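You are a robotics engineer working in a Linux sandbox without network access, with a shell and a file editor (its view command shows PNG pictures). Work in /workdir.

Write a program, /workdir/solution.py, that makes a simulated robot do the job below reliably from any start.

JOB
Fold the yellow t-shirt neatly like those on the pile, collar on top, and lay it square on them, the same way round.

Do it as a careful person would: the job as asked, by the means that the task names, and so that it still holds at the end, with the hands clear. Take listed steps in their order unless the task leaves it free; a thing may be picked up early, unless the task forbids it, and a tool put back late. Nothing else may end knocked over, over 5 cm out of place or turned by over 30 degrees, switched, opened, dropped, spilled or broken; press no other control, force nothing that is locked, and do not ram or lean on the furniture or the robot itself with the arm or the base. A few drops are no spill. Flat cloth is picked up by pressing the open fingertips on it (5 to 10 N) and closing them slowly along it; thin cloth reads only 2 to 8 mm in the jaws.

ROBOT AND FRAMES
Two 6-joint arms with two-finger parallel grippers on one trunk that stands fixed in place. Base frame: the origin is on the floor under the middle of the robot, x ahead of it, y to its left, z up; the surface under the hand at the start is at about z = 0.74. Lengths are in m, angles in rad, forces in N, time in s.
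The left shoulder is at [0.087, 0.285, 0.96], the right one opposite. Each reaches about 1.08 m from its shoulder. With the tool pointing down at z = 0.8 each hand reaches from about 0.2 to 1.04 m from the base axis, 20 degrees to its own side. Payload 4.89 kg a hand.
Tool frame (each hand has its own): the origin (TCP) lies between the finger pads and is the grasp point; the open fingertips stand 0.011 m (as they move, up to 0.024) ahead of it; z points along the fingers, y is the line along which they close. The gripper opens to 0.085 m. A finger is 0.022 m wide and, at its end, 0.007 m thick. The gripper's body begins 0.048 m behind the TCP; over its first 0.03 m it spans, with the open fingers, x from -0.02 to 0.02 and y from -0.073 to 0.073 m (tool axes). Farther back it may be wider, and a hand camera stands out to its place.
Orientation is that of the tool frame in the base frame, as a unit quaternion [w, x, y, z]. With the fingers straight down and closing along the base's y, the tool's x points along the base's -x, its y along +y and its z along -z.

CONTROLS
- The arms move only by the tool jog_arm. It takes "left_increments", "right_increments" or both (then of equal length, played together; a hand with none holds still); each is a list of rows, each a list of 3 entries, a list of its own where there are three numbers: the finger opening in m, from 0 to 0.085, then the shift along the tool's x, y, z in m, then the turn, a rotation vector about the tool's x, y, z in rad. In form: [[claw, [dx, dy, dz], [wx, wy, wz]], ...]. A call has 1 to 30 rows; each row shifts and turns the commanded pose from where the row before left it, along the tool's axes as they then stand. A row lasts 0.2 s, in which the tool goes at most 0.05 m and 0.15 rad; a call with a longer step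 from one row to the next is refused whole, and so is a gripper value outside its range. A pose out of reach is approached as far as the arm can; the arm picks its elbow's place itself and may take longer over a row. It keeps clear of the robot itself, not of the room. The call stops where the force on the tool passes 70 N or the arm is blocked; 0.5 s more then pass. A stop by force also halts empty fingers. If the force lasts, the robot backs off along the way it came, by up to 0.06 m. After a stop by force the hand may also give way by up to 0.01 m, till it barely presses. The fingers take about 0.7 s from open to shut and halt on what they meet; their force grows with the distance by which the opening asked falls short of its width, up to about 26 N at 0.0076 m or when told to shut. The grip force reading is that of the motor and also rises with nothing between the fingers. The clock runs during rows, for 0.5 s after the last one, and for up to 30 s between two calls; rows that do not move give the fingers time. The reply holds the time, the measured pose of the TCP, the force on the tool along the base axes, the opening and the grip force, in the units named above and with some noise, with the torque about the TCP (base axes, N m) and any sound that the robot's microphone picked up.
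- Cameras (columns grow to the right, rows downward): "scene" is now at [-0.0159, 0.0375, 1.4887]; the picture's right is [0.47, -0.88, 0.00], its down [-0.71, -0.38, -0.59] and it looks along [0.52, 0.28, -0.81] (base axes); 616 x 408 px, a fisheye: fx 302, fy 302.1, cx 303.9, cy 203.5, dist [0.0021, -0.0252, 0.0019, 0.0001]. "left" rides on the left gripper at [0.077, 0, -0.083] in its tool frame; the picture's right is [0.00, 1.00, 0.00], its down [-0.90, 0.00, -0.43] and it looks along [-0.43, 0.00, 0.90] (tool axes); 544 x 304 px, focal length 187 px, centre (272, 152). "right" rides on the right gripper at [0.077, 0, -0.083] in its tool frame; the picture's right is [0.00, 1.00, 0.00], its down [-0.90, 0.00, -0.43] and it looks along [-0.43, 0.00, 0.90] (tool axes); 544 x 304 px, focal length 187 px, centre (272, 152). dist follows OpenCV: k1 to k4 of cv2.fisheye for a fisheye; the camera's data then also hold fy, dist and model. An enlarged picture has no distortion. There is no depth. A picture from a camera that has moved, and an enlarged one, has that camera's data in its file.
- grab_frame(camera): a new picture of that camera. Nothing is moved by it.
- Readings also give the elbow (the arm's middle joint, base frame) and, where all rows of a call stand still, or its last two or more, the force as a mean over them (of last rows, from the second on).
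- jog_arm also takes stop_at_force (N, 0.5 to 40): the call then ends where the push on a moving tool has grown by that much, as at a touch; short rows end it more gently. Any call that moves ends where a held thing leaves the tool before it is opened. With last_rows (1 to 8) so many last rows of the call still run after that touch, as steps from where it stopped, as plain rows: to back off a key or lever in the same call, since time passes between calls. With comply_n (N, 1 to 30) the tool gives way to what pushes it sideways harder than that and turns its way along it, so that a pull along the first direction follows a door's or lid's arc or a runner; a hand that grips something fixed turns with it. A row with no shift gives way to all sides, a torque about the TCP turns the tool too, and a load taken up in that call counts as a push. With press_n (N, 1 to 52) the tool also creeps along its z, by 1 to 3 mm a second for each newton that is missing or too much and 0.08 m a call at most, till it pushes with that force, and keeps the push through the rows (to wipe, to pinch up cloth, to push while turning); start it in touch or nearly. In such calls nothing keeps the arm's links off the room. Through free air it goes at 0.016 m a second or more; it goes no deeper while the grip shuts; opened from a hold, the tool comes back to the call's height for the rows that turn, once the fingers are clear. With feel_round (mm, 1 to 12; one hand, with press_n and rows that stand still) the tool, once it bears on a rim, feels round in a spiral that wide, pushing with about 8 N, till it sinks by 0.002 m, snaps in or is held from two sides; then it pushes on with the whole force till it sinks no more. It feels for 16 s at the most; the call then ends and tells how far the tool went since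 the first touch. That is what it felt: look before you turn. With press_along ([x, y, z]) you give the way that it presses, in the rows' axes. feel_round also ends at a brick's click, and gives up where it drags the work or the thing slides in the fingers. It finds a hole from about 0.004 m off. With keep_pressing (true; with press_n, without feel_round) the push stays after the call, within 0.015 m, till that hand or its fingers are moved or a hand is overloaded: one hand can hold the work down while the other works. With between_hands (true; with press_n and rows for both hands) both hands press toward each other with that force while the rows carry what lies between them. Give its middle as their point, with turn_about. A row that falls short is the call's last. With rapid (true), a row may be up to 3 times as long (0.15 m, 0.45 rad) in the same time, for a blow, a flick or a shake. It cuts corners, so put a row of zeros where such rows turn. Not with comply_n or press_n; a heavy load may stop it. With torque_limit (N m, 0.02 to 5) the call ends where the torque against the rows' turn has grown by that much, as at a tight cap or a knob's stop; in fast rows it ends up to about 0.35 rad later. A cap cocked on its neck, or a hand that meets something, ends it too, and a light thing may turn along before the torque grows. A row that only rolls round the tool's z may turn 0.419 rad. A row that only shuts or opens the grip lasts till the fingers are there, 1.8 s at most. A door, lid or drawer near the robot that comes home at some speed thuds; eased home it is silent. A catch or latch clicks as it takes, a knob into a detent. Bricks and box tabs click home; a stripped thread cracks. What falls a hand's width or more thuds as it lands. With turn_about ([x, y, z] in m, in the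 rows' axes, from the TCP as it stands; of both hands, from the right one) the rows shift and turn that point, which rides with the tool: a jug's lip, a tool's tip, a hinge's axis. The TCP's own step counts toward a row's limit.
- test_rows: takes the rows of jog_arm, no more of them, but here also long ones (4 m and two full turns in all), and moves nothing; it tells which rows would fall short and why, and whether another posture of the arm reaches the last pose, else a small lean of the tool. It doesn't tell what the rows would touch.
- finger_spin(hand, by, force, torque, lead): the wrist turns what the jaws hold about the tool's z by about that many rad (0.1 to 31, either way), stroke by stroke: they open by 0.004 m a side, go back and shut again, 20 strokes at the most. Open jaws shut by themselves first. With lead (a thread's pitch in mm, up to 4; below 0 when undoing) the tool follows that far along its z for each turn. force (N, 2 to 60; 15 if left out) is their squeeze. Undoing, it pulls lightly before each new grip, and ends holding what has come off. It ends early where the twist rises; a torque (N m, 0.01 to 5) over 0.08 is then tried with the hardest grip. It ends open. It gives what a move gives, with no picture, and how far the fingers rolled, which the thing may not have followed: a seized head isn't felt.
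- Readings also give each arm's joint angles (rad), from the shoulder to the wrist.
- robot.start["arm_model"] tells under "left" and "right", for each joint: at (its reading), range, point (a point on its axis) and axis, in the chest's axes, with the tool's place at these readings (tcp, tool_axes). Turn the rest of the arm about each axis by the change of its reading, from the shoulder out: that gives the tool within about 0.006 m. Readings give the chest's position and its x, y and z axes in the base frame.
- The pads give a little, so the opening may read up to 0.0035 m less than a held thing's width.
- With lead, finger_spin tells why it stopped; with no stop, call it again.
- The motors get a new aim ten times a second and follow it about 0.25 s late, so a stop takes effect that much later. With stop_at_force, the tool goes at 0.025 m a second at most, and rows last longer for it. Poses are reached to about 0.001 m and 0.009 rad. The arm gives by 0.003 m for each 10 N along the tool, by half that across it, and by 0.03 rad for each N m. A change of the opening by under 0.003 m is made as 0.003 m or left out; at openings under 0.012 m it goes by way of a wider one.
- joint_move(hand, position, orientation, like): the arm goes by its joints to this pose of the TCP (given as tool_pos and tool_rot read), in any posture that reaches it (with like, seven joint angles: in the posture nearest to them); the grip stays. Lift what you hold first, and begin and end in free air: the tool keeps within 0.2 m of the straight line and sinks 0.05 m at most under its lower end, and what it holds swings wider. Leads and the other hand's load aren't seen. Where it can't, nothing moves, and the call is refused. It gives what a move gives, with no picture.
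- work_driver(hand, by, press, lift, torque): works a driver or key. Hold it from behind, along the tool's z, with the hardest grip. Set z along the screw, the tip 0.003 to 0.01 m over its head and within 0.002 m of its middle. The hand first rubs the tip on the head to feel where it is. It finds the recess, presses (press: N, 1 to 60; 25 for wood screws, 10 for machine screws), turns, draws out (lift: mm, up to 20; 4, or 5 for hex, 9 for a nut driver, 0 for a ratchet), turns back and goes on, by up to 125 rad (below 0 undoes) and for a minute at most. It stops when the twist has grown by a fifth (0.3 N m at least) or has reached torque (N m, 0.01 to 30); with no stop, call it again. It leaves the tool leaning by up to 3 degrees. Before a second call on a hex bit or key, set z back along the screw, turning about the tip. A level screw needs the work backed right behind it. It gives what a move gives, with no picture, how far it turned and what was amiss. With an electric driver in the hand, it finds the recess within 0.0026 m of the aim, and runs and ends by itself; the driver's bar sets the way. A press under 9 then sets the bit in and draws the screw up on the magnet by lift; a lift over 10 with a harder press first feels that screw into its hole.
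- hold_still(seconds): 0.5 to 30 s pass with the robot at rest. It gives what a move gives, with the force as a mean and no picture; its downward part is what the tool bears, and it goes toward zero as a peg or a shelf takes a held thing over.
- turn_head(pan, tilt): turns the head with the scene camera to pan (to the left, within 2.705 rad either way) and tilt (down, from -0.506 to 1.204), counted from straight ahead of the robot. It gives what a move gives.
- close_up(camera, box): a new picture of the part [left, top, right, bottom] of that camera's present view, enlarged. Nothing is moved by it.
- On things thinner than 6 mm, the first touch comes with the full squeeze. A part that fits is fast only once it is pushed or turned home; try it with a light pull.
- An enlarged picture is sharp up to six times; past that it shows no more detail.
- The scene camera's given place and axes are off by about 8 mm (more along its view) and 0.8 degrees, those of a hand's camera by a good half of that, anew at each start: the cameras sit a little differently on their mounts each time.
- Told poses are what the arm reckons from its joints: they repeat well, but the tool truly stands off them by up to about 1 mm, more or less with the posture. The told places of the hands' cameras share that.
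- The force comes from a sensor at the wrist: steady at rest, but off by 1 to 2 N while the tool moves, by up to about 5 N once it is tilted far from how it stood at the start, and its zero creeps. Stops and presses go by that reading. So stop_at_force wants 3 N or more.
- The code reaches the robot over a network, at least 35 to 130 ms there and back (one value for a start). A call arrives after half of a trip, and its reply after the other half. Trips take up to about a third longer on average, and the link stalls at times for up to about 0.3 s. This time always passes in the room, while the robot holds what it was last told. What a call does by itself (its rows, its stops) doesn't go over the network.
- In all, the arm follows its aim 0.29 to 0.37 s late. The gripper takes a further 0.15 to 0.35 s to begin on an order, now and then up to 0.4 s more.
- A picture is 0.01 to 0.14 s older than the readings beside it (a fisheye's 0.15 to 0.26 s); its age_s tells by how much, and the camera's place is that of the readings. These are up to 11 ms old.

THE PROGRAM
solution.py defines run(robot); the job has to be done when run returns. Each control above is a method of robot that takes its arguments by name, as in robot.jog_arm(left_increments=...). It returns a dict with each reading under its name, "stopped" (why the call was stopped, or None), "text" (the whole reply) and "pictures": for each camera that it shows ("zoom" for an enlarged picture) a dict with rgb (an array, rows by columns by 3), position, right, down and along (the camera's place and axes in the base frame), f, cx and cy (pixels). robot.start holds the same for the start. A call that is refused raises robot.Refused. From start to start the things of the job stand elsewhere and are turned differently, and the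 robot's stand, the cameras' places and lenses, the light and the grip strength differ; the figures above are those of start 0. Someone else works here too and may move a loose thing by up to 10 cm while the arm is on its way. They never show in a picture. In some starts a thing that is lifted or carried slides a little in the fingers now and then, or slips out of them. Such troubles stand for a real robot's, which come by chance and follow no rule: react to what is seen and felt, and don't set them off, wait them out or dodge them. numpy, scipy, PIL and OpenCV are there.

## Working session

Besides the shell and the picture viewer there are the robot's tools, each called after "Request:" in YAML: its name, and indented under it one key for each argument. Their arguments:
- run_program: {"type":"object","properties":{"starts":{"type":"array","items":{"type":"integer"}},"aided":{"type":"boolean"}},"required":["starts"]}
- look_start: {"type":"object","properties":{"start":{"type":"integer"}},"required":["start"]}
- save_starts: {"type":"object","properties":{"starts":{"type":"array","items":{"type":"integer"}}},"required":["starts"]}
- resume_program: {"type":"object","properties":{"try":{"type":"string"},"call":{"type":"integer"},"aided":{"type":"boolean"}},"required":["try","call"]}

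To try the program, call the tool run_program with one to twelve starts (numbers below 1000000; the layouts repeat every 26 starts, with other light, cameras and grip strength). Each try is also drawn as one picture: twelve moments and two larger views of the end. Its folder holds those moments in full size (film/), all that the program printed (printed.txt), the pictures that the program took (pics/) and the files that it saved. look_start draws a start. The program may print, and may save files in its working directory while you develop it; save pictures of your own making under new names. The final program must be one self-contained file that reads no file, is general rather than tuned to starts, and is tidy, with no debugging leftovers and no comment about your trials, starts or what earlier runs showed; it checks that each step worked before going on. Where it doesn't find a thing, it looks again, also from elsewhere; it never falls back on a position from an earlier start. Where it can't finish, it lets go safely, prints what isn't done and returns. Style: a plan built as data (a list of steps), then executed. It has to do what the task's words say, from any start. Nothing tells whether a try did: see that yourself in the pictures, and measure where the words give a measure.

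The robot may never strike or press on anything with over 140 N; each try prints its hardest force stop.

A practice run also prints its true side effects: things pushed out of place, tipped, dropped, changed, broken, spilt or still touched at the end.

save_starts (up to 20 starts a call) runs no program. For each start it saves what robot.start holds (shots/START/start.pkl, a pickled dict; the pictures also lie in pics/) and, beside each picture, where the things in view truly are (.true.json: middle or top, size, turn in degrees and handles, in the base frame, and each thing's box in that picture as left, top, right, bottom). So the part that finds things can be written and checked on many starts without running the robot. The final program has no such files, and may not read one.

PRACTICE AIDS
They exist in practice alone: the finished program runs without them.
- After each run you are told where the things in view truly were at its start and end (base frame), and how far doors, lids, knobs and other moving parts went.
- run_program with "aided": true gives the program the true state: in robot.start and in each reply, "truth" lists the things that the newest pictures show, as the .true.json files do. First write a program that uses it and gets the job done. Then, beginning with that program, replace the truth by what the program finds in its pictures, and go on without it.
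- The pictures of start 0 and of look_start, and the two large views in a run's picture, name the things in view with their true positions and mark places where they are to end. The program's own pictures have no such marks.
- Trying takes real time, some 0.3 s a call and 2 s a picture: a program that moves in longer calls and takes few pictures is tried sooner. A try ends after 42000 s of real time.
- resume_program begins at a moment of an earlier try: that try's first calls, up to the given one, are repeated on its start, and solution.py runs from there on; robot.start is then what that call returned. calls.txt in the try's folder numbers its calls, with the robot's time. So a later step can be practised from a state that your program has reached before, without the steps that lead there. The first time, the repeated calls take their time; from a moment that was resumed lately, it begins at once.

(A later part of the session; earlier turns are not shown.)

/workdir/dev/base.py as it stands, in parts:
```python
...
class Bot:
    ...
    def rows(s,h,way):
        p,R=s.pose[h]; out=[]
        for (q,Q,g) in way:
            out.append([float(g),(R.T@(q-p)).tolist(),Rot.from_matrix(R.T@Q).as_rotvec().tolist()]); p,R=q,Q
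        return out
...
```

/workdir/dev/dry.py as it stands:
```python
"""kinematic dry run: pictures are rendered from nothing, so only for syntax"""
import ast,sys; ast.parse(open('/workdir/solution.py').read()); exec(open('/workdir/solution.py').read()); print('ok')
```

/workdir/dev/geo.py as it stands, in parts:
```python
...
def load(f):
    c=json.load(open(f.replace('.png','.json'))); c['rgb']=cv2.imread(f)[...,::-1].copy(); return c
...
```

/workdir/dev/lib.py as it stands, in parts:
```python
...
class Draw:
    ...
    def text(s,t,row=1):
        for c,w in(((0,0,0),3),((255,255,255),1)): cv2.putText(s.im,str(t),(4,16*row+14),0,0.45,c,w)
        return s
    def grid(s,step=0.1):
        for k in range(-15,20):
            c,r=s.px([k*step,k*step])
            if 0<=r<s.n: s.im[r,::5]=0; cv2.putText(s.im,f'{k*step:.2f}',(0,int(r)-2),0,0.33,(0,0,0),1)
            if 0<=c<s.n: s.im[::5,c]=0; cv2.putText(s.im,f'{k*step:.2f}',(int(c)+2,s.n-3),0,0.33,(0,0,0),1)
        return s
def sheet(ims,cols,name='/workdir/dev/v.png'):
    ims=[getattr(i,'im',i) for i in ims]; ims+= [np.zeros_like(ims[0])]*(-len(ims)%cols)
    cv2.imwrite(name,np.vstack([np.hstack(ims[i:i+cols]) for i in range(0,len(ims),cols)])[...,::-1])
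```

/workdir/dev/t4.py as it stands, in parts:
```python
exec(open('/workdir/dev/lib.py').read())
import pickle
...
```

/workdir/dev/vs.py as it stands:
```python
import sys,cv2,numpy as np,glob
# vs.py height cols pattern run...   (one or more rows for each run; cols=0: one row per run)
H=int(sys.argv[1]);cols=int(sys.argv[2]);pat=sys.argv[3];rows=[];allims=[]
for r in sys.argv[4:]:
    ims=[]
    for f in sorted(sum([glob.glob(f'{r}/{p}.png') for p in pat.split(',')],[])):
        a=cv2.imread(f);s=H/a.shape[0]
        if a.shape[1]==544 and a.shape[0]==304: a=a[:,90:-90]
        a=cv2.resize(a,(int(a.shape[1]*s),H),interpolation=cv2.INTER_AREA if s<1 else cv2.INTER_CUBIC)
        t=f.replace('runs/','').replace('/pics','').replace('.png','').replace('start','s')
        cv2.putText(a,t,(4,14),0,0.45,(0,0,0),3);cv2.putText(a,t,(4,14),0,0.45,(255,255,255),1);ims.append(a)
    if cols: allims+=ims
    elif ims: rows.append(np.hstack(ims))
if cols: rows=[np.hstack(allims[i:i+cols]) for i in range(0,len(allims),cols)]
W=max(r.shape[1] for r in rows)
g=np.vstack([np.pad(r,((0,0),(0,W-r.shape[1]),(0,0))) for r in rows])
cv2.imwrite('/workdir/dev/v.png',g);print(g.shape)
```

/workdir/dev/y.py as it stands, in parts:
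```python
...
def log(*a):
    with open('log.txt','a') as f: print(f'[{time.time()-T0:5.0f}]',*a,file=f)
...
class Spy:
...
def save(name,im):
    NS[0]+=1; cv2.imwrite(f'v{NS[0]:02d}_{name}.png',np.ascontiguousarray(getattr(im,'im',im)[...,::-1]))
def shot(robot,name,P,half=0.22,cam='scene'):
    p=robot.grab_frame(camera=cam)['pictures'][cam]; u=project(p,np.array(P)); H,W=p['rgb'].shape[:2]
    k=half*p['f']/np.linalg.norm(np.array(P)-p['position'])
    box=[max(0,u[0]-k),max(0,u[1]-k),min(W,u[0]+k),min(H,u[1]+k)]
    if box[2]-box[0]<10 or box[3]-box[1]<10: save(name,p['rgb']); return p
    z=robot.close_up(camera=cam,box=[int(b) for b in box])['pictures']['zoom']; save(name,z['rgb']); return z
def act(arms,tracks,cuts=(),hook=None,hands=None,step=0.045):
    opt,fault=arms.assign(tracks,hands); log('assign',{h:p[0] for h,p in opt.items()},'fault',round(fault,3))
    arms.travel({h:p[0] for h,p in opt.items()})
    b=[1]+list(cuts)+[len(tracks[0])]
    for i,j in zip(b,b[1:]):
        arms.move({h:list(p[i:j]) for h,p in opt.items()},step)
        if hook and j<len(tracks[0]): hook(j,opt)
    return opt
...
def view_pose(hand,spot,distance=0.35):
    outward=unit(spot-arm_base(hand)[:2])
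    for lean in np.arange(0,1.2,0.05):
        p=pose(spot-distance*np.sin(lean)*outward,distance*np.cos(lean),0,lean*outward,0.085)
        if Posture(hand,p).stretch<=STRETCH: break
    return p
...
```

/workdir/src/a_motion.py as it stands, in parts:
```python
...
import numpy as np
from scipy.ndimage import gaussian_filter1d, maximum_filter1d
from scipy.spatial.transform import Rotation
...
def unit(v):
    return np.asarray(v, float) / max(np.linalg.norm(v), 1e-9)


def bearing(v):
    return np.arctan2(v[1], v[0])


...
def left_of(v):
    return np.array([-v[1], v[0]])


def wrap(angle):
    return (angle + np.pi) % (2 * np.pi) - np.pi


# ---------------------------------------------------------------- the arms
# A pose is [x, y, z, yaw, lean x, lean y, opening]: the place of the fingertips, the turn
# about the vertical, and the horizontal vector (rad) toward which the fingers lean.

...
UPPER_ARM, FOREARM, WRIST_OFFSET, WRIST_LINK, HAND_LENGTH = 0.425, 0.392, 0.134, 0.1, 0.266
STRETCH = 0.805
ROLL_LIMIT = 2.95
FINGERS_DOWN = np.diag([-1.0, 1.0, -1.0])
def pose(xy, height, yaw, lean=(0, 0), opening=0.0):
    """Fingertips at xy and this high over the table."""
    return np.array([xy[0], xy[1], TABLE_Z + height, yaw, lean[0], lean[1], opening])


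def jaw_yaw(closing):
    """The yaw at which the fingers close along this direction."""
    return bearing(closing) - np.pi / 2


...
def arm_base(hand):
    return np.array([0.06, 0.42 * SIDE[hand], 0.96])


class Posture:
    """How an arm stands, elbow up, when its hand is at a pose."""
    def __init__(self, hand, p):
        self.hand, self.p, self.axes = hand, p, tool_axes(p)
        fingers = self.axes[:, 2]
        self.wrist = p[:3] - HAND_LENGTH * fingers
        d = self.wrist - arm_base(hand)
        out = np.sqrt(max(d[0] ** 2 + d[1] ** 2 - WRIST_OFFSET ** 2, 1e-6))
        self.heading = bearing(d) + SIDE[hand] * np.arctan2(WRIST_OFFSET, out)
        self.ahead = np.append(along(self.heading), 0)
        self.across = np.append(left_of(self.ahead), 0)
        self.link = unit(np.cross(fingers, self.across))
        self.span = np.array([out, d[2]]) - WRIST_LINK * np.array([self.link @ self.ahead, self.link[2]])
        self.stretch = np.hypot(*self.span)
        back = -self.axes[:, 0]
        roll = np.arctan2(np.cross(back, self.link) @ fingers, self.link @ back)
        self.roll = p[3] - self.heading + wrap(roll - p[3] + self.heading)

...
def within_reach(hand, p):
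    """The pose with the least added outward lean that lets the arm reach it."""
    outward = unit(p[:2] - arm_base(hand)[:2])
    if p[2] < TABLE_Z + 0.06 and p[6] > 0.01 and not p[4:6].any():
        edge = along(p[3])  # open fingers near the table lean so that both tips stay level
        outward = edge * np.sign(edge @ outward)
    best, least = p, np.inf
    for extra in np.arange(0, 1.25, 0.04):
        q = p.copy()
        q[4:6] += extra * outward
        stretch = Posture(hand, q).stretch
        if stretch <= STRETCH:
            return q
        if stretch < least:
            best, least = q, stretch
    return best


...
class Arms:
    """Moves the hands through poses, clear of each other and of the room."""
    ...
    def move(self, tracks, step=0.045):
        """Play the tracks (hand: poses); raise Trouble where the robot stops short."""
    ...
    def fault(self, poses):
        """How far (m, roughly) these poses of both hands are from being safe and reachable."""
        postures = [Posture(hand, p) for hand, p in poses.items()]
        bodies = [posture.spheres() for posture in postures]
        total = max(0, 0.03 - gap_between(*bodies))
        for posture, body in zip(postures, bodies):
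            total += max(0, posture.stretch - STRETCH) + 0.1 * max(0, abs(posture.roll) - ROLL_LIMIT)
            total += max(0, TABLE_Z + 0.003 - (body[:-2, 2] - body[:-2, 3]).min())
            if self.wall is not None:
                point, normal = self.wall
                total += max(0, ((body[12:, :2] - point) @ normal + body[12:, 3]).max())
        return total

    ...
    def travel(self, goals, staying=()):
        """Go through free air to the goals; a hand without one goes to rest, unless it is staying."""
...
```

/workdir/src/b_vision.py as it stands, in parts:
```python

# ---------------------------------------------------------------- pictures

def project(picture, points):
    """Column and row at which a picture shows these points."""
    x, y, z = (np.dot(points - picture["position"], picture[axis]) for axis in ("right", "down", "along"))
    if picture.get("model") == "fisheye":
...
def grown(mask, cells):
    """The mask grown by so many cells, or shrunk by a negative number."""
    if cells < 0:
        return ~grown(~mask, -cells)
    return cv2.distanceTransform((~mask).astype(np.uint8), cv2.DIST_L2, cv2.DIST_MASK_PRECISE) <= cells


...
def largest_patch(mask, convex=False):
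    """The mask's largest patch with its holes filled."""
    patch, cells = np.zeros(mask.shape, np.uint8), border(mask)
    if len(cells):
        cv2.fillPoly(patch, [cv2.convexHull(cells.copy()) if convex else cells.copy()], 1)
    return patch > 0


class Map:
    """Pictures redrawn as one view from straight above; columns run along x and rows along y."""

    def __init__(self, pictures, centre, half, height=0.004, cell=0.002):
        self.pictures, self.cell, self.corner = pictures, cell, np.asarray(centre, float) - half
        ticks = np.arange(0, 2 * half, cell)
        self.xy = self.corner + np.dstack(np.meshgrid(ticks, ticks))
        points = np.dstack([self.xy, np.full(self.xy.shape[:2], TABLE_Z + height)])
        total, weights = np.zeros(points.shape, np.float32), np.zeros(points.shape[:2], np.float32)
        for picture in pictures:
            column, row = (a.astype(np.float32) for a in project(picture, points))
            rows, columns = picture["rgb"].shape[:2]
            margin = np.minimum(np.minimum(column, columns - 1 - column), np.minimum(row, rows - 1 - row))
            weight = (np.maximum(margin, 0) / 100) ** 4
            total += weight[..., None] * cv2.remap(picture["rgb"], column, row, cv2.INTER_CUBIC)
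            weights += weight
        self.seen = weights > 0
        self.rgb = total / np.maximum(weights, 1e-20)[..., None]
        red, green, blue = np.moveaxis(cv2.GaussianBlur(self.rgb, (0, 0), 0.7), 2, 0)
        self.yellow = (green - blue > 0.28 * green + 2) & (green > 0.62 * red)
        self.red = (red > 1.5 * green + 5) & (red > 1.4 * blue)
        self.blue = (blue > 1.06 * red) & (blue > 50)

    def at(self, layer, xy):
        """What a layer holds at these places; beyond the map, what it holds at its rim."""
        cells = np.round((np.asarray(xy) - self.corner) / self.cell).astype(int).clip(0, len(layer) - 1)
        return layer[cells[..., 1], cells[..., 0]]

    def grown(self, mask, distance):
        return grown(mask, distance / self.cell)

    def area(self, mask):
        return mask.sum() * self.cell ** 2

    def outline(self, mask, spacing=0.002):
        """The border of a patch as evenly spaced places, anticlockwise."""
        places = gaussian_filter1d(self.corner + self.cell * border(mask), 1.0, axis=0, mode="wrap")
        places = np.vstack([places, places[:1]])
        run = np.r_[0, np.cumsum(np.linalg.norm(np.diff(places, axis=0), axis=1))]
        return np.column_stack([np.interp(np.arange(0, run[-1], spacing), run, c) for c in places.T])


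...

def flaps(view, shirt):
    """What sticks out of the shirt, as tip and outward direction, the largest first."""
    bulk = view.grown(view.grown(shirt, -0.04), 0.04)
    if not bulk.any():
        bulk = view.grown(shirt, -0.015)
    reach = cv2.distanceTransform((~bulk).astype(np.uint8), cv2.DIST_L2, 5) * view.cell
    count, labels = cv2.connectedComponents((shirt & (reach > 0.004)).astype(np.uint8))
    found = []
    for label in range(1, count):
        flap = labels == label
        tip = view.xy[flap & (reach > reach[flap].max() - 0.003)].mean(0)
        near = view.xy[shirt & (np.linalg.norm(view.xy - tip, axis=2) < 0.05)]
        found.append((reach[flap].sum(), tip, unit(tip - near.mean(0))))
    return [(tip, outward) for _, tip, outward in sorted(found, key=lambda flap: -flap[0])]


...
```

```bash
cd /workdir; cat runs/015_start29/log.txt | cut -c1-330 | sed -n '1,8p;32,70p'; python dev/vs.py 400 4 'v*' runs/015_start29
```

```text
[   44] [ 0.46  -0.667  0.803 -1.558  0.893  0.01   0.   ]
[   46] -0.75 0.3 -1.6 every row is in reach
[   48] -0.75 0.3 1.6 right hand would fall short: row 17, 18, 19, 20, 21 (row 17: joint 6 at its end (1 is at the shoulder); short by 0.007 m and 0.0 rad; another posture of the arm reaches the last pose)
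[   50] -0.75 0.6 -1.6 every row is in reach
[   52] -0.75 0.6 1.6 right hand would fall short: row 14, 15, 16, 17, 18, 19, 20, 21 (row 14: joint 6 at its end (1 is at the shoulder); short by 0.015 m and 0.0 rad; another posture of the arm reaches the last pose)
[   53] -0.75 0.9 -1.6 every row is in reach
[   55] -0.75 0.9 1.6 right hand would fall short: row 11, 12, 13, 14, 15, 16, 17, 18, 19, 20, 21 (row 11: joint 6 at its end (1 is at the shoulder); short by 0.009 m and 0.0 rad; another posture of the arm reaches the last pose)
[   57] -0.665 0.3 -1.6 every row is in reach
[  123] #31 t=111.7 l:[0.361 0.311 1.023] F[-0.1, -0.1, 0.7] w0.0852 r:[ 0.393 -0.666  0.818] F[-0.6, -0.2, 0.5] w0.006 
[  128] back {'name': 'yellow t-shirt', 'centre': [0.499, -0.661, 0.799], 'corners': [[0.398, -0.732, 0.786], [0.597, -0.758, 0.789], [0.628, -0.61, 0.783], [0.412, -0.584, 0.808]], 'top_z': 0.825, 'own_corners': [[0.628, -0.61, 0.783], [0.581, -0.678, 0.795], [0.552, -0.652, 0.82], [0.514, -0.693, 0.801]], 'lies_open': 0.25, 'n
[  157] #34 t=113.5 l:[0.361 0.311 1.023] F[0.0, -0.1, 0.7] w0.0852 r:[ 0.441 -0.667  0.817] F[-2.5, 0.2, 1.7] w0.006 
[  161] push5 {'name': 'yellow t-shirt', 'centre': [0.518, -0.661, 0.8], 'corners': [[0.422, -0.597, 0.801], [0.428, -0.727, 0.804], [0.615, -0.758, 0.788], [0.616, -0.582, 0.798]], 'top_z': 0.831, 'own_corners': [[0.63, -0.611, 0.783], [0.593, -0.676, 0.794], [0.57, -0.648, 0.816], [0.53, -0.693, 0.802]], 'lies_open': 0.24, 'ne
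[  192] #37 t=115.3 l:[0.361 0.311 1.024] F[0.2, -0.3, 1.0] w0.0852 r:[ 0.481 -0.667  0.818] F[-2.4, -0.1, 1.3] w0.006 
[  197] push9 {'name': 'yellow t-shirt', 'centre': [0.555, -0.657, 0.8], 'corners': [[0.456, -0.602, 0.803], [0.469, -0.729, 0.804], [0.654, -0.749, 0.785], [0.649, -0.571, 0.797]], 'top_z': 0.832, 'own_corners': [[0.655, -0.607, 0.783], [0.631, -0.667, 0.793], [0.607, -0.641, 0.816], [0.57, -0.689, 0.801]], 'lies_open': 0.24, '
[  216] #40 t=116.6 l:[0.361 0.311 1.023] F[0.2, -0.2, 0.7] w0.0852 r:[ 0.442 -0.667  0.818] F[-1.3, -0.6, 0.8] w0.006 
[  255] #41 t=118.0 l:[0.361 0.311 1.023] F[-0.2, -0.1, 0.7] w0.0852 r:[ 0.441 -0.627  0.818] F[-1.5, -0.4, 0.8] w0.006 
[  260] side {'name': 'yellow t-shirt', 'centre': [0.542, -0.642, 0.798], 'corners': [[0.433, -0.696, 0.805], [0.623, -0.754, 0.79], [0.655, -0.58, 0.798], [0.465, -0.551, 0.798]], 'top_z': 0.822, 'own_corners': [[0.656, -0.608, 0.782], [0.62, -0.671, 0.799], [0.597, -0.639, 0.816], [0.552, -0.679, 0.8]], 'lies_open': 0.25, 'nec
[  280] #44 t=119.3 l:[0.361 0.311 1.024] F[0.0, -0.3, 0.9] w0.0852 r:[ 0.438 -0.627  0.819] F[-1.4, -0.6, 0.6] w0.0352 
[  280] Traceback (most recent call last):
  File "<string>", line 41, in run
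  File "solution.py", line 25, in run
    arms.move({h:[rel(0,0.04,0.002,0.035),rel(-0.045,0.04,0.002,0.035),rel(-0.045,0.04,0.1,0.035)]})
    ~~~~~~~~~^^^^^^^^^^^^^^^^^^^^^^^^^^^^^^^^^^^^^^^^^^^^^^^^^^^^^^^^^^^^^^^^^^^^^^^^^^^^^^^^^^^^^^^
  File "/workdir/src/a_motion.py", line 191, in move
    raise Trouble(f"the {hand} hand fell short")
<run_path>.Trouble: the right hand fell short

(400, 1600, 3)
```

View /workdir/dev/v.png

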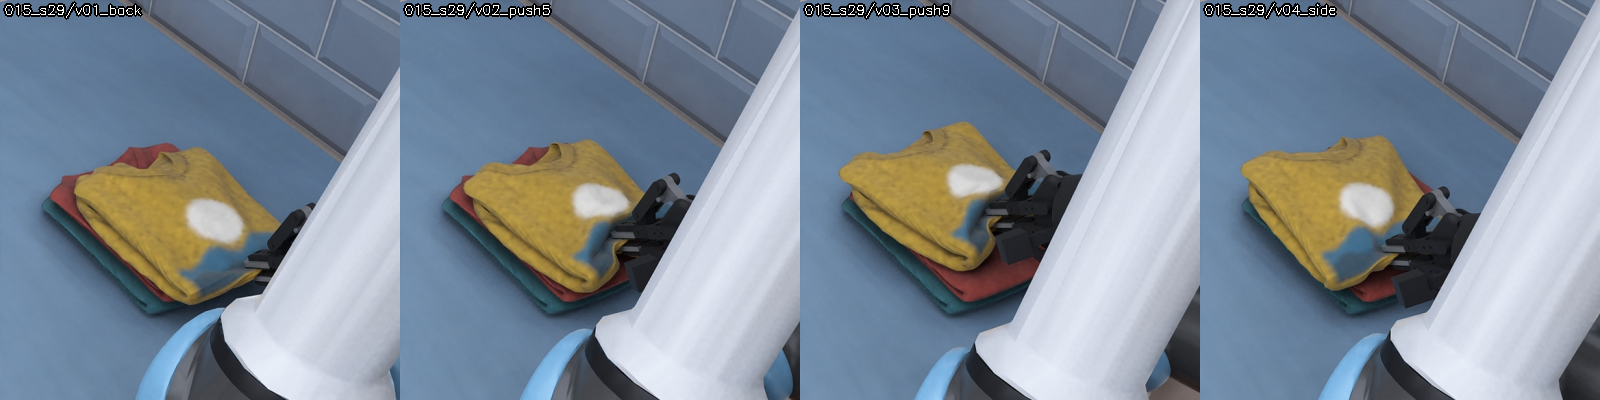

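```bash
cd /workdir; cat > dev/t5.py <<'E'
exec(open('/workdir/dev/lib.py').read())
import pickle,re
for yy,lean,yaw,ps,t in pickle.load(open('runs/015_start29/rows.pkl','rb')):
    m=re.search(r'row (\d+)',t)
    if not m: p=Posture('right',ps[-1]); print(yy,lean,round(yaw,1),'all ok; last stretch',round(p.stretch,3),'roll',round(p.roll,2)); continue
    k=int(m.group(1))-1; p=Posture('right',ps[k])
    print(yy,lean,round(yaw,1),'x',ps[k][0].round(2),'stretch',round(p.stretch,3),'wrist r',np.linalg.norm((p.wrist-arm_base('right'))[:2]).round(3),'roll',round(p.roll,2),'head',round(p.heading,2),t[t.find('('):][:70])
E
python dev/t5.py; tail -3 runs/015_start29/printed.txt; cat runs/015_start29/calls.txt | tail -2
```

```text
-0.75 0.3 -1.6 all ok; last stretch 0.234 roll 0.2
-0.75 0.3 1.6 x 0.29 stretch 0.256 wrist r 0.363 roll 3.09 head -1.52 (row 17: joint 6 at its end (1 is at the shoulder); short by 0.007 m a
-0.75 0.6 -1.6 all ok; last stretch 0.223 roll 0.49
-0.75 0.6 1.6 x 0.35 stretch 0.24 wrist r 0.358 roll 3.12 head -1.55 (row 14: joint 6 at its end (1 is at the shoulder); short by 0.015 m a
-0.75 0.9 -1.6 all ok; last stretch 0.234 roll 0.82
-0.75 0.9 1.6 x 0.41 stretch 0.233 wrist r 0.359 roll 3.1 head -1.55 (row 11: joint 6 at its end (1 is at the shoulder); short by 0.009 m a
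-0.665 0.3 -1.6 all ok; last stretch 0.157 roll 0.28
-0.665 0.3 1.6 x 0.27 stretch 0.173 wrist r 0.278 roll 3.15 head -1.58 (row 18: joint 6 at its end (1 is at the shoulder); short by 0.021 m a
-0.665 0.6 -1.6 x 0.31 stretch 0.147 wrist r 0.265 roll 0.17 head -1.72 (row 16: the arm would meet the robot's body; short by 0.014 m and 0.0
-0.665 0.6 1.6 x 0.35 stretch 0.16 wrist r 0.282 roll 3.11 head -1.55 (row 14: joint 6 at its end (1 is at the shoulder); short by 0.011 m a
-0.665 0.9 -1.6 x 0.41 stretch 0.149 wrist r 0.283 roll -0.05 head -1.54 (row 11: the arm would meet the robot's body; short by 0.004 m and 0.0
-0.665 0.9 1.6 x 0.41 stretch 0.149 wrist r 0.283 roll 3.09 head -1.54 (row 11: joint 6 at its end (1 is at the shoulder); short by 0.005 m a
-0.55 0.3 -1.6 x 0.35 stretch 0.138 wrist r 0.248 roll -0.47 head -1.12 (row 14: the arm would meet the robot's body; short by 0.016 m and 0.0
-0.55 0.3 1.6 x 0.35 stretch 0.138 wrist r 0.248 roll 2.67 head -1.12 (row 14: the arm would meet the robot's body; short by 0.016 m and 0.0
-0.55 0.6 -1.6 x 0.45 stretch 0.146 wrist r 0.273 roll -0.65 head -1.01 (row 9: the arm would meet the robot's body; short by 0.008 m and 0.0 
-0.55 0.6 1.6 x 0.45 stretch 0.146 wrist r 0.273 roll 2.49 head -1.01 (row 9: the arm would meet the robot's body; short by 0.008 m and 0.0 
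-0.55 0.9 -1.6 x 0.49 stretch 0.14 wrist r 0.257 roll -0.71 head -1.08 (row 7: the arm would meet the robot's body; short by 0.009 m and 0.0 
-0.55 0.9 1.6 x 0.49 stretch 0.14 wrist r 0.257 roll 2.43 head -1.08 (row 7: the arm would meet the robot's body; short by 0.009 m and 0.0 
-0.42 0.3 -1.6 x 0.39 stretch 0.136 wrist r 0.251 roll -1.03 head -0.56 (row 12: the arm would meet the robot's body; short by 0.014 m and 0.0
-0.42 0.3 1.6 x 0.39 stretch 0.136 wrist r 0.251 roll 2.11 head -0.56 (row 12: the arm would meet the robot's body; short by 0.014 m and 0.0
-0.42 0.6 -1.6 x 0.47 stretch 0.137 wrist r 0.26 roll -1.11 head -0.54 (row 8: the arm would meet the robot's body; short by 0.013 m and 0.0 
-0.42 0.6 1.6 x 0.47 stretch 0.137 wrist r 0.26 roll 2.03 head -0.54 (row 8: the arm would meet the robot's body; short by 0.013 m and 0.0 
-0.42 0.9 -1.6 x 0.51 stretch 0.147 wrist r 0.242 roll -1.18 head -0.59 (row 6: the arm would meet the robot's body; short by 0.013 m and 0.0 
-0.42 0.9 1.6 x 0.51 stretch 0.147 wrist r 0.242 roll 1.96 head -0.59 (row 6: the arm would meet the robot's body; short by 0.013 m and 0.0 
-0.3 0.3 -1.6 x 0.37 stretch 0.144 wrist r 0.261 roll -1.51 head -0.06 (row 13: the arm would meet the robot's body; short by 0.006 m and 0.0
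-0.3 0.3 1.6 x 0.37 stretch 0.144 wrist r 0.261 roll 1.63 head -0.06 (row 13: the arm would meet the robot's body; short by 0.006 m and 0.0
-0.3 0.6 -1.6 x 0.43 stretch 0.129 wrist r 0.25 roll -1.52 head -0.06 (row 10: the arm would meet the robot's body; short by 0.021 m and 0.0
-0.3 0.6 1.6 x 0.43 stretch 0.129 wrist r 0.25 roll 1.62 head -0.06 (row 10: the arm would meet the robot's body; short by 0.021 m and 0.0
-0.3 0.9 -1.6 x 0.49 stretch 0.167 wrist r 0.252 roll -1.53 head -0.06 (row 7: the arm would meet the robot's body; short by 0.004 m and 0.0 
-0.3 0.9 1.6 x 0.49 stretch 0.167 wrist r 0.252 roll 1.61 head -0.06 (row 7: the arm would meet the robot's body; short by 0.004 m and 0.0 
EXC <run_path>.Trouble: the right hand fell short
107 118.2 s close_up
108 119.3 s jog_arm
```

```bash
cd /workdir; python - <<'E'
s=open('src/a_motion.py').read()
s=s.replace("STRETCH = 0.805\n","STRETCH, FOLD = 0.805, 0.17\n")
s=s.replace("            total += max(0, posture.stretch - STRETCH) + 0.1 * max(0, abs(posture.roll) - ROLL_LIMIT)\n","            total += posture.strain + 0.1 * max(0, abs(posture.roll) - ROLL_LIMIT)\n")
s=s.replace("        self.stretch = np.hypot(*self.span)\n","        self.stretch = np.hypot(*self.span)\n        self.strain = max(0, self.stretch - STRETCH, FOLD - self.stretch)\n")
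s=s.replace('''    """The pose with the least added outward lean that lets the arm reach it."""
    outward = unit(p[:2] - arm_base(hand)[:2])
''','''    """The pose with the least added lean, outward or inward, that lets the arm reach it."""
    outward = unit(p[:2] - arm_base(hand)[:2]) * (-1 if Posture(hand, p).stretch < FOLD else 1)
''')
s=s.replace('''        stretch = Posture(hand, q).stretch
        if stretch <= STRETCH:
            return q
        if stretch < least:
            best, least = q, stretch
''','''        strain = Posture(hand, q).strain
        if strain == 0:
            return q
        if strain < least:
            best, least = q, strain
''')
open('src/a_motion.py','w').write(s)
E
cat > solution.py <<'E'
exec(open('/workdir/dev/y.py').read())
@guarded
def run(robot):
    robot=Spy(robot); arms=Arms(robot); h='right'; pc=np.array([0.545,-0.665])
    p0=arms.at[h].copy(); log(p0)
    def rel(dx=0,dy=0,dz=0,op=0,lean=0.0): return p0+[dx,dy,dz,0,lean-p0[4],0,op]
    def see(name):
        shot(robot,name,[0.52,-0.665,0.8],0.2)
    def top(name):
        arms.travel({h:view_pose(h,pc)})
        v=Map([robot.close_up(camera=h,box=[172,0,372,168])['pictures']['zoom']],pc,0.2,0.06,0.001)
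        save(name,Draw(v,400).grid(0.05)); robot.grab_frame(camera=h); log(name,robot.tee)
    # stand the fingers upright, as for a pile that lies the other way round, then let go
    arms.move({h:[rel(0.0,0,0.0)]}); see('upright')
    arms.move({h:[rel(0,0,0,0.03),rel(-0.02,0,0.002,0.03),rel(-0.05,0,0.004,0.03),rel(-0.05,0,0.1,0.03)]})
    top('released')
    y=jaw_yaw([1,0]); m=pc
    act(arms,[[pose(m,0.14,y,opening=0.085),pose(m,0.075,y,opening=0.085),pose(m,0.053,y,opening=0.085),pose(m+[0,0.015],0.053,y,opening=0.085),pose(m+[0,0.03],0.053,y,opening=0.085),pose(m+[0,0.03],0.14,y,opening=0.085)]],[3,5],hands=(h,))
    top('pressed')
    y=jaw_yaw([1,0]); m=pc+[0,0.15]
    act(arms,[[pose(m,0.14,y,opening=0.085),pose(m,0.040,y,opening=0.085)]+[pose(m-[0,d],0.04,y,opening=0.085) for d in(0.015,0.025,0.035,0.045,0.055,0.03)]+[pose(m-[0,0.03],0.14,y,opening=0.085)]],hands=(h,))
    top('sidenudge')
    y=0; m=pc-[0.14,0]
    act(arms,[[pose(m,0.14,y,opening=0.085),pose(m,0.046,y,opening=0.085)]+[pose(m+[d,0],0.046,y,opening=0.085) for d in(0.015,0.025,0.035,0.045,0.055,0.04)]+[pose(m+[0.04,0],0.14,y,opening=0.085)]],hands=(h,))
    top('nudged')
E
python dev/dry.py
```

```text
ok
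```

Request:
resume_program:
  try: "010_start29"
  call: 64
  aided: true

```text
start 29: the program ran to its end; ended at 143 s after 24 calls; force stops 0; side effects: none; picture: runs/016_start29/film.png
truly, at the start (base frame, m): yellow t-shirt middle [0.593, 0.069, 0.774], its own corners (two of the hem, then the upper outer ends) [[0.576, 0.036, 0.741], [0.576, 0.096, 0.741], [0.546, 0.158, 0.741], [0.644, 0.026, 0.741]], the middle of its top edge [0.589, 0.1, 0.803], 17% lying open
truly, at the end (base frame, m): yellow t-shirt middle [0.542, -0.653, 0.798], its own corners (two of the hem, then the upper outer ends) [[0.658, -0.622, 0.784], [0.621, -0.673, 0.793], [0.593, -0.633, 0.816], [0.557, -0.687, 0.8]], the middle of its top edge [0.646, -0.651, 0.792], 24% lying open; folded red t-shirt middle [0.545, -0.665, 0.771], turned -89.0 degrees; folded teal t-shirt middle [0.555, -0.661, 0.75], turned -91.0 degrees
```

```bash
cd /workdir; cat runs/016_start29/log.txt | cut -c1-300 | grep -v assign; python dev/vs.py 380 5 'v*' runs/016_start29
```

```text
[   30] [ 0.46  -0.667  0.803 -1.558  0.893  0.01   0.   ]
[   74] #1 t=111.1 l:[0.361 0.311 1.023] F[0.5, 0.5, 0.3] w0.0852 r:[ 0.461 -0.666  0.828] F[0.9, -0.4, 0.1] w0.006 
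[  106] #4 t=113.2 l:[0.361 0.311 1.023] F[0.1, 0.3, -0.1] w0.0852 r:[ 0.41  -0.667  0.926] F[0.0, -0.6, -0.7] w0.03 
[  110] #5 t=116.4 l:[0.361 0.311 1.024] F[0.3, 0.3, 0.0] w0.0852 r:[ 0.547 -0.665  1.113] F[-0.7, -0.3, -0.6] w0.0852 
[  112] released {'name': 'yellow t-shirt', 'centre': [0.541, -0.661, 0.799], 'corners': [[0.439, -0.732, 0.79], [0.641, -0.757, 0.788], [0.647, -0.588, 0.802], [0.453, -0.584, 0.806]], 'top_z': 0.825, 'own_corners': [[0.656, -0.625, 0.783], [0.619, -0.68, 0.796], [0.595, -0.651, 0.82], [0.556, -0.6
[  116] #8 t=119.9 l:[0.361 0.311 1.023] F[0.0, 0.3, -0.2] w0.0852 r:[ 0.545 -0.666  0.903] F[0.1, -0.1, 0.3] w0.0852 
[  125] #9 t=121.1 l:[0.361 0.311 1.023] F[-0.2, 0.0, 0.5] w0.0852 r:[ 0.545 -0.665  0.818] F[1.1, -0.2, 0.4] w0.0852 
[  143] #10 t=122.2 l:[0.361 0.311 1.024] F[-0.2, -0.1, 0.6] w0.0852 r:[ 0.544 -0.635  0.817] F[0.8, -1.2, -0.5] w0.0852 
[  158] #11 t=123.3 l:[0.361 0.311 1.024] F[0.6, -0.2, 0.4] w0.0852 r:[ 0.545 -0.635  0.904] F[0.5, -0.4, -0.6] w0.0852 
[  164] #12 t=126.6 l:[0.361 0.311 1.023] F[0.4, 0.4, 0.0] w0.0852 r:[ 0.546 -0.666  1.115] F[0.2, 0.4, -0.6] w0.0852 
[  166] pressed {'name': 'yellow t-shirt', 'centre': [0.541, -0.653, 0.798], 'corners': [[0.443, -0.729, 0.799], [0.639, -0.746, 0.783], [0.646, -0.576, 0.799], [0.452, -0.574, 0.8]], 'top_z': 0.824, 'own_corners': [[0.658, -0.622, 0.784], [0.62, -0.673, 0.794], [0.593, -0.633, 0.816], [0.557, -0.68
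[  173] #15 t=130.0 l:[0.361 0.311 1.023] F[0.2, 0.6, 0.5] w0.0852 r:[ 0.545 -0.515  0.904] F[0.1, -0.2, -0.1] w0.0852 
[  188] #16 t=133.0 l:[0.361 0.311 1.024] F[0.0, 0.2, 0.2] w0.0852 r:[ 0.545 -0.545  0.904] F[0.1, -0.2, -0.5] w0.0852 
[  194] #17 t=136.3 l:[0.361 0.311 1.024] F[0.1, 0.0, 0.0] w0.0852 r:[ 0.545 -0.665  1.114] F[0.3, 0.2, -0.4] w0.0852 
[  196] sidenudge {'name': 'yellow t-shirt', 'centre': [0.541, -0.653, 0.798], 'corners': [[0.443, -0.729, 0.799], [0.639, -0.746, 0.783], [0.646, -0.576, 0.799], [0.452, -0.574, 0.8]], 'top_z': 0.824, 'own_corners': [[0.658, -0.622, 0.784], [0.62, -0.673, 0.794], [0.593, -0.633, 0.817], [0.557, -0.
[  200] #20 t=138.3 l:[0.361 0.311 1.023] F[0.1, 0.3, 0.4] w0.0852 r:[ 0.405 -0.665  0.903] F[0.3, -0.6, -0.5] w0.0852 
[  228] #21 t=141.4 l:[0.361 0.311 1.023] F[0.5, 0.4, 0.2] w0.0852 r:[ 0.445 -0.666  0.904] F[0.5, -0.3, -0.5] w0.0852 
[  230] #22 t=143.3 l:[0.361 0.311 1.024] F[0.5, 0.2, 0.4] w0.0852 r:[ 0.545 -0.664  1.114] F[-0.2, -0.3, -1.0] w0.0852 
[  232] nudged {'name': 'yellow t-shirt', 'centre': [0.542, -0.653, 0.798], 'corners': [[0.456, -0.732, 0.812], [0.639, -0.746, 0.783], [0.647, -0.576, 0.798], [0.452, -0.575, 0.802]], 'top_z': 0.824, 'own_corners': [[0.658, -0.622, 0.784], [0.621, -0.673, 0.793], [0.593, -0.633, 0.816], [0.557, -0.
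(380, 1900, 3)
```

View /workdir/dev/v.png

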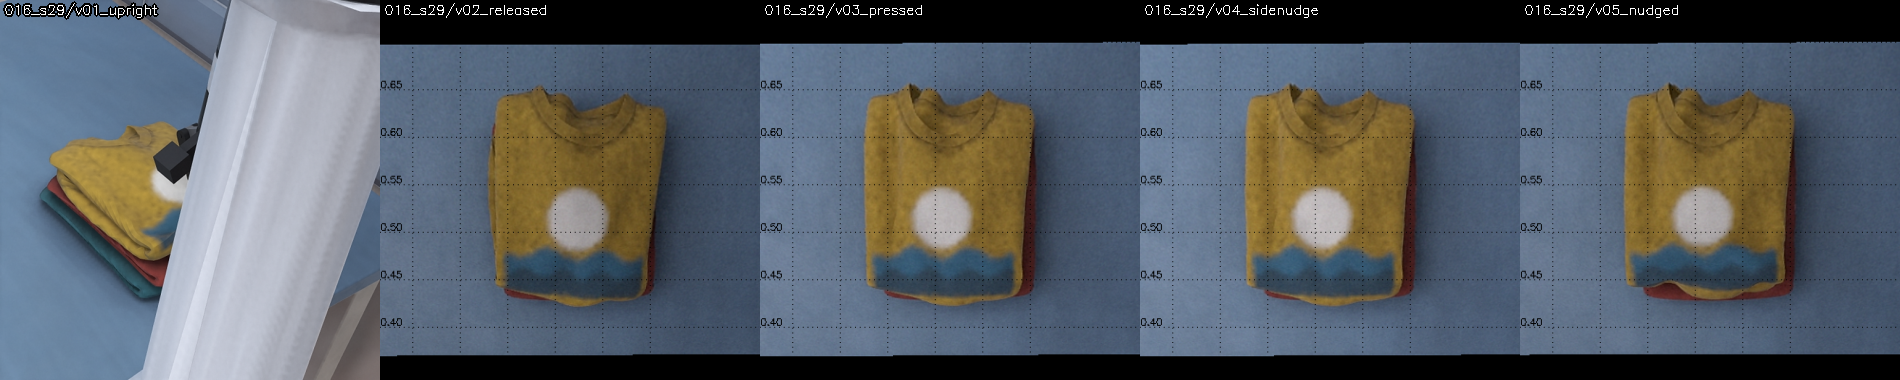

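```bash
cd /workdir; python - <<'E'
s=open('src/b_vision.py').read()
s=s[:s.index('def flaps(view')].rstrip()+'\n'
s=s.replace("height=0.004, cell=0.002):","height=0.004, cell=0.0015):")
s=s.replace('''        self.blue = (blue > 1.06 * red) & (blue > 50)
''','''        self.blue = (blue > 1.06 * red) & (blue > 50)
        self.pale = ~self.yellow & (blue < 1.04 * red) & (blue > 0.8 * red) & (red > 90)
''')
s=s.replace('''    def outline(self, mask, spacing=0.002):
        """The border of a patch as evenly spaced places, anticlockwise."""
''','''    def seams(self, cloth):
        """Thin dark lines on the cloth, from 0 (none) to 1 (plain)."""
        shade = np.log(np.maximum(self.rgb[..., 0] + self.rgb[..., 1], 0) + 5)
        xx, yy, xy = (gaussian_filter(shade, 0.0016 / self.cell, order) for order in ((0, 2), (2, 0), (1, 1)))
        valley = (xx + yy) / 2 + np.hypot((xx - yy) / 2, xy)
        inner = self.grown(cloth, -0.004)
        grain = np.median(abs(xx - yy)[inner]) if inner.any() else 1.0
        return maximum_filter(np.clip((valley / grain - 1.5) / 2.5, 0, 1) * inner, 3)

    def outline(self, mask):
        """The border of a patch as evenly spaced places, anticlockwise."""
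''')
s=s.replace("np.arange(0, run[-1], spacing)","np.arange(0, run[-1], SPACING)")
s=s.replace("# ---------------------------------------------------------------- pictures\n","# ---------------------------------------------------------------- pictures\n\nSPACING = 0.002\n\n")
open('src/b_vision.py','w').write(s)
s=open('src/a_motion.py').read()
s=s.replace("import gaussian_filter1d, maximum_filter1d","import gaussian_filter, gaussian_filter1d, maximum_filter, maximum_filter1d")
s=s.replace('''

# ---------------------------------------------------------------- the arms''','''

class Frame:
    """A place on the table with a direction; u runs along it and v to its left."""

    def __init__(self, origin, direction):
        self.origin, self.u = np.asarray(origin, float), unit(direction)
        self.v = left_of(self.u)

    def place(self, u, v=0.0):
        return self.origin + np.multiply.outer(u, self.u) + np.multiply.outer(v, self.v)

    def measure(self, places):
        return (places - self.origin) @ self.u, (places - self.origin) @ self.v


# ---------------------------------------------------------------- the arms''',1)
open('src/a_motion.py','w').write(s)
E
cat > src/c_shirt.py <<'E'


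# ---------------------------------------------------------------- the shirt

LENGTH, HALF_WIDTH = 0.44, 0.157
# The top edge from a neck point to the sleeve's end: run along it, drop, distance from the middle.
TOP_EDGE = np.array([[0.0, 0.0, 0.055], [0.105, 0.045, 0.15], [0.22, 0.115, 0.24]])


def neckline(view, seams, frame, half_width, depths):
    """How plainly the two arcs of a front neckline show below the frame's origin."""
    sweep = np.linspace(-1, 1, 41)
    best = 0.0
    for depth, skew, power in itertools.product(depths, np.linspace(-0.012, 0.012, 5), (2, 2.6)):
        sag = 1 - abs(0.9 * sweep) ** power
        arcs = [frame.place(-(depth + rib) * sag, (half_width + 0.8 * rib) * 0.9 * sweep + skew * sag)
                for rib in (0, 0.015)]
        best = max(best, view.at(seams, np.vstack(arcs)).mean())
    return best


class Collar:
    """A hollow of the outline between two corners, with how much it looks like the collar."""

    def __init__(self, shirt, seams, right, left):
        view, outline = shirt.view, shirt.outline
        self.ends = {1: left, -1: right}
        chord = outline[left] - outline[right]
        self.frame = Frame((outline[left] + outline[right]) / 2, -left_of(chord))
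        steps = (left - right) % len(outline)
        middle = (right + np.arange(steps // 6, steps - steps // 6)) % len(outline)
        inward = -shirt.normals[middle]
        self.rib = max(view.at(seams, outline[middle] + depth * inward).mean()
                       for depth in np.arange(0.009, 0.0175, 0.001))
        self.front = neckline(view, seams, self.frame, np.linalg.norm(chord) / 2, np.arange(0.04, 0.075, 0.003))
        self.printed = view.at(view.pale, outline[middle] - 0.006 * inward).mean()


class Shirt:
    """The shirt as one view from above shows it."""

    def __init__(self, view, mask):
        self.view, self.mask, self.area = view, mask, view.area(mask)
        self.cells = view.xy[mask]
        self.middle = self.cells.mean(0)
        self.outline = view.outline(mask)
        tangents = np.roll(self.outline, -5, 0) - np.roll(self.outline, 5, 0)
        self.normals = -left_of(tangents.T).T / np.maximum(np.linalg.norm(tangents, axis=1), 1e-9)[:, None]

    def flaps(self):
        """What sticks out of the shirt, as tip and outward direction, the largest first."""
        view = self.view
        bulk = view.grown(view.grown(self.mask, -0.04), 0.04)
        if not bulk.any():
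            bulk = view.grown(self.mask, -0.015)
        reach = cv2.distanceTransform((~bulk).astype(np.uint8), cv2.DIST_L2, 5) * view.cell
        count, labels = cv2.connectedComponents((self.mask & (reach > 0.004)).astype(np.uint8))
        found = []
        for label in range(1, count):
            flap = labels == label
            tip = view.xy[flap & (reach > reach[flap].max() - 0.003)].mean(0)
            near = self.cells[np.linalg.norm(self.cells - tip, axis=1) < 0.05]
            found.append((reach[flap].sum(), tip, unit(tip - near.mean(0))))
        return [(tip, outward) for _, tip, outward in sorted(found, key=lambda flap: -flap[0])]

    def hollows(self):
        """Pairs of outline indices: two corners, a collar's width apart, with a hollow between them."""
        outline, count = self.outline, len(self.outline)
        before, after = outline - np.roll(outline, 5, 0), np.roll(outline, -5, 0) - outline
        bend = wrap(bearing(after.T) - bearing(before.T))
        corners = np.flatnonzero((bend > 0.3) & (bend == maximum_filter1d(bend, 9, mode="wrap")))
        for first, second in itertools.permutations(corners, 2):
            steps, chord = (second - first) % count, outline[second] - outline[first]
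            width = np.linalg.norm(chord)
            if 0.07 < width < 0.135 and steps * SPACING < 1.6 * width:
                depth = (outline[(first + np.arange(steps)) % count] - outline[first]) @ left_of(chord / width)
                if depth.min() > -0.002 and 0.004 < depth.max() < 0.045:
                    yield first, second
E
cat > dev/t6.py <<'E'
exec(open('/workdir/dev/lib.py').read())
import pickle
ims=[]
for f in sorted(glob.glob('runs/013_start*/look*.pkl')):
    if 'heap' in f: continue
    pics,c,t=pickle.load(open(f,'rb'))
    v=Map(pics,c,0.33); m=largest_patch(v.yellow); s=Shirt(v,m); seams=v.seams(m&v.yellow); neck=np.array(t['neck'][:2])
    out=[]
    for i,j in s.hollows():
        C=Collar(s,seams,i,j); d=np.linalg.norm(C.frame.place(-0.015)-neck)
        out.append(f"{'*' if d<0.02 else ' '}rib{C.rib:.2f} fr{C.front:.2f} p{C.printed:.1f} w{np.linalg.norm(s.outline[i]-s.outline[j]):.3f}")
    print(f[9:-4].ljust(22),f'{s.area:.3f}',' |'.join(sorted(out,key=lambda o:o[4:8])[::-1][:4]))
    ims.append(Draw(v,440,np.dstack([seams*255]*3)*0.7+v.rgb*0.3).text(f[9:]))
sheet(ims[:12],4)
E
python dev/t6.py
```

```text
start0/look01_before   0.051 *rib1.00 fr0.71 p0.0 w0.106 | rib0.43 fr0.31 p0.0 w0.071 | rib0.35 fr0.27 p0.0 w0.087 | rib0.11 fr0.18 p0.0 w0.089
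start10/look01_before  0.056 *rib0.99 fr0.82 p0.0 w0.102 | rib0.23 fr0.13 p0.7 w0.129
start10/look03_before  0.078 *rib1.00 fr0.35 p0.0 w0.105 | rib0.38 fr0.60 p0.0 w0.078
start10/look05_end     0.128 *rib0.99 fr0.37 p0.0 w0.103 | rib0.36 fr0.38 p0.0 w0.072
start12/look01_before  0.054 *rib0.99 fr0.75 p0.0 w0.100 | rib0.59 fr0.42 p0.0 w0.071 | rib0.55 fr0.39 p0.0 w0.105 | rib0.21 fr0.31 p1.0 w0.071
start12/look03_before  0.048  rib0.63 fr0.41 p0.0 w0.087 | rib0.52 fr0.45 p0.0 w0.101 | rib0.41 fr0.44 p0.0 w0.109 | rib0.36 fr0.65 p0.0 w0.100
start14/look01_before  0.054 *rib0.99 fr0.80 p0.0 w0.102 | rib0.31 fr0.37 p0.0 w0.073 | rib0.31 fr0.32 p0.0 w0.091
start14/look03_before  0.105 *rib1.00 fr0.39 p0.0 w0.104 | rib0.75 fr0.34 p0.0 w0.096
start14/look05_end     0.120 *rib1.00 fr0.36 p0.0 w0.097 | rib0.85 fr0.33 p0.0 w0.108 | rib0.84 fr0.40 p0.0 w0.073
start16/look01_before  0.051 *rib1.00 fr0.83 p0.0 w0.097 | rib0.70 fr0.40 p0.0 w0.118 | rib0.54 fr0.39 p0.0 w0.083 | rib0.52 fr0.49 p0.0 w0.076
start16/look03_before  0.072  rib0.95 fr0.22 p0.0 w0.075 | rib0.31 fr0.40 p0.0 w0.128 | rib0.26 fr0.44 p0.0 w0.111
start16/look05_end     0.124 *rib1.00 fr0.72 p0.0 w0.107
start19/look01_before  0.054 *rib1.00 fr0.75 p0.0 w0.103 | rib0.53 fr0.14 p0.0 w0.084
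start19/look03_before  0.071  rib0.40 fr0.59 p0.0 w0.128
start2/look01_before   0.060 *rib0.99 fr0.35 p0.0 w0.100
start2/look03_before   0.085 *rib0.99 fr0.43 p0.0 w0.107 | rib0.31 fr0.34 p0.0 w0.092 | rib0.30 fr0.22 p0.0 w0.072
start2/look05_end      0.100 *rib1.00 fr0.50 p0.0 w0.105 | rib0.86 fr0.48 p0.0 w0.071
start21/look01_before  0.043  rib0.64 fr0.18 p0.0 w0.127 | rib0.39 fr0.29 p0.0 w0.085 | rib0.29 fr0.27 p0.0 w0.079 | rib0.22 fr0.22 p0.0 w0.075
start4/look01_before   0.074  rib0.19 fr0.69 p0.0 w0.078
start5/look01_before   0.051 *rib0.96 fr0.28 p0.0 w0.102
start5/look03_before   0.129 *rib1.00 fr0.32 p0.0 w0.108
start5/look05_end      0.142 *rib0.99 fr0.35 p0.0 w0.100
start6/look01_before   0.055 *rib1.00 fr0.91 p0.0 w0.102 | rib0.13 fr0.20 p0.9 w0.101 | rib0.12 fr0.22 p0.0 w0.119
start6/look03_before   0.103 *rib1.00 fr0.32 p0.0 w0.071 |*rib1.00 fr0.28 p0.0 w0.098 | rib0.64 fr0.28 p0.0 w0.090 | rib0.58 fr0.56 p0.0 w0.114
start6/look05_end      0.135 *rib1.00 fr0.43 p0.0 w0.106
start8/look01_before   0.051 *rib1.00 fr0.78 p0.0 w0.097 | rib0.32 fr0.37 p0.0 w0.070
start8/look03_before   0.058  rib0.37 fr0.51 p0.0 w0.080
```

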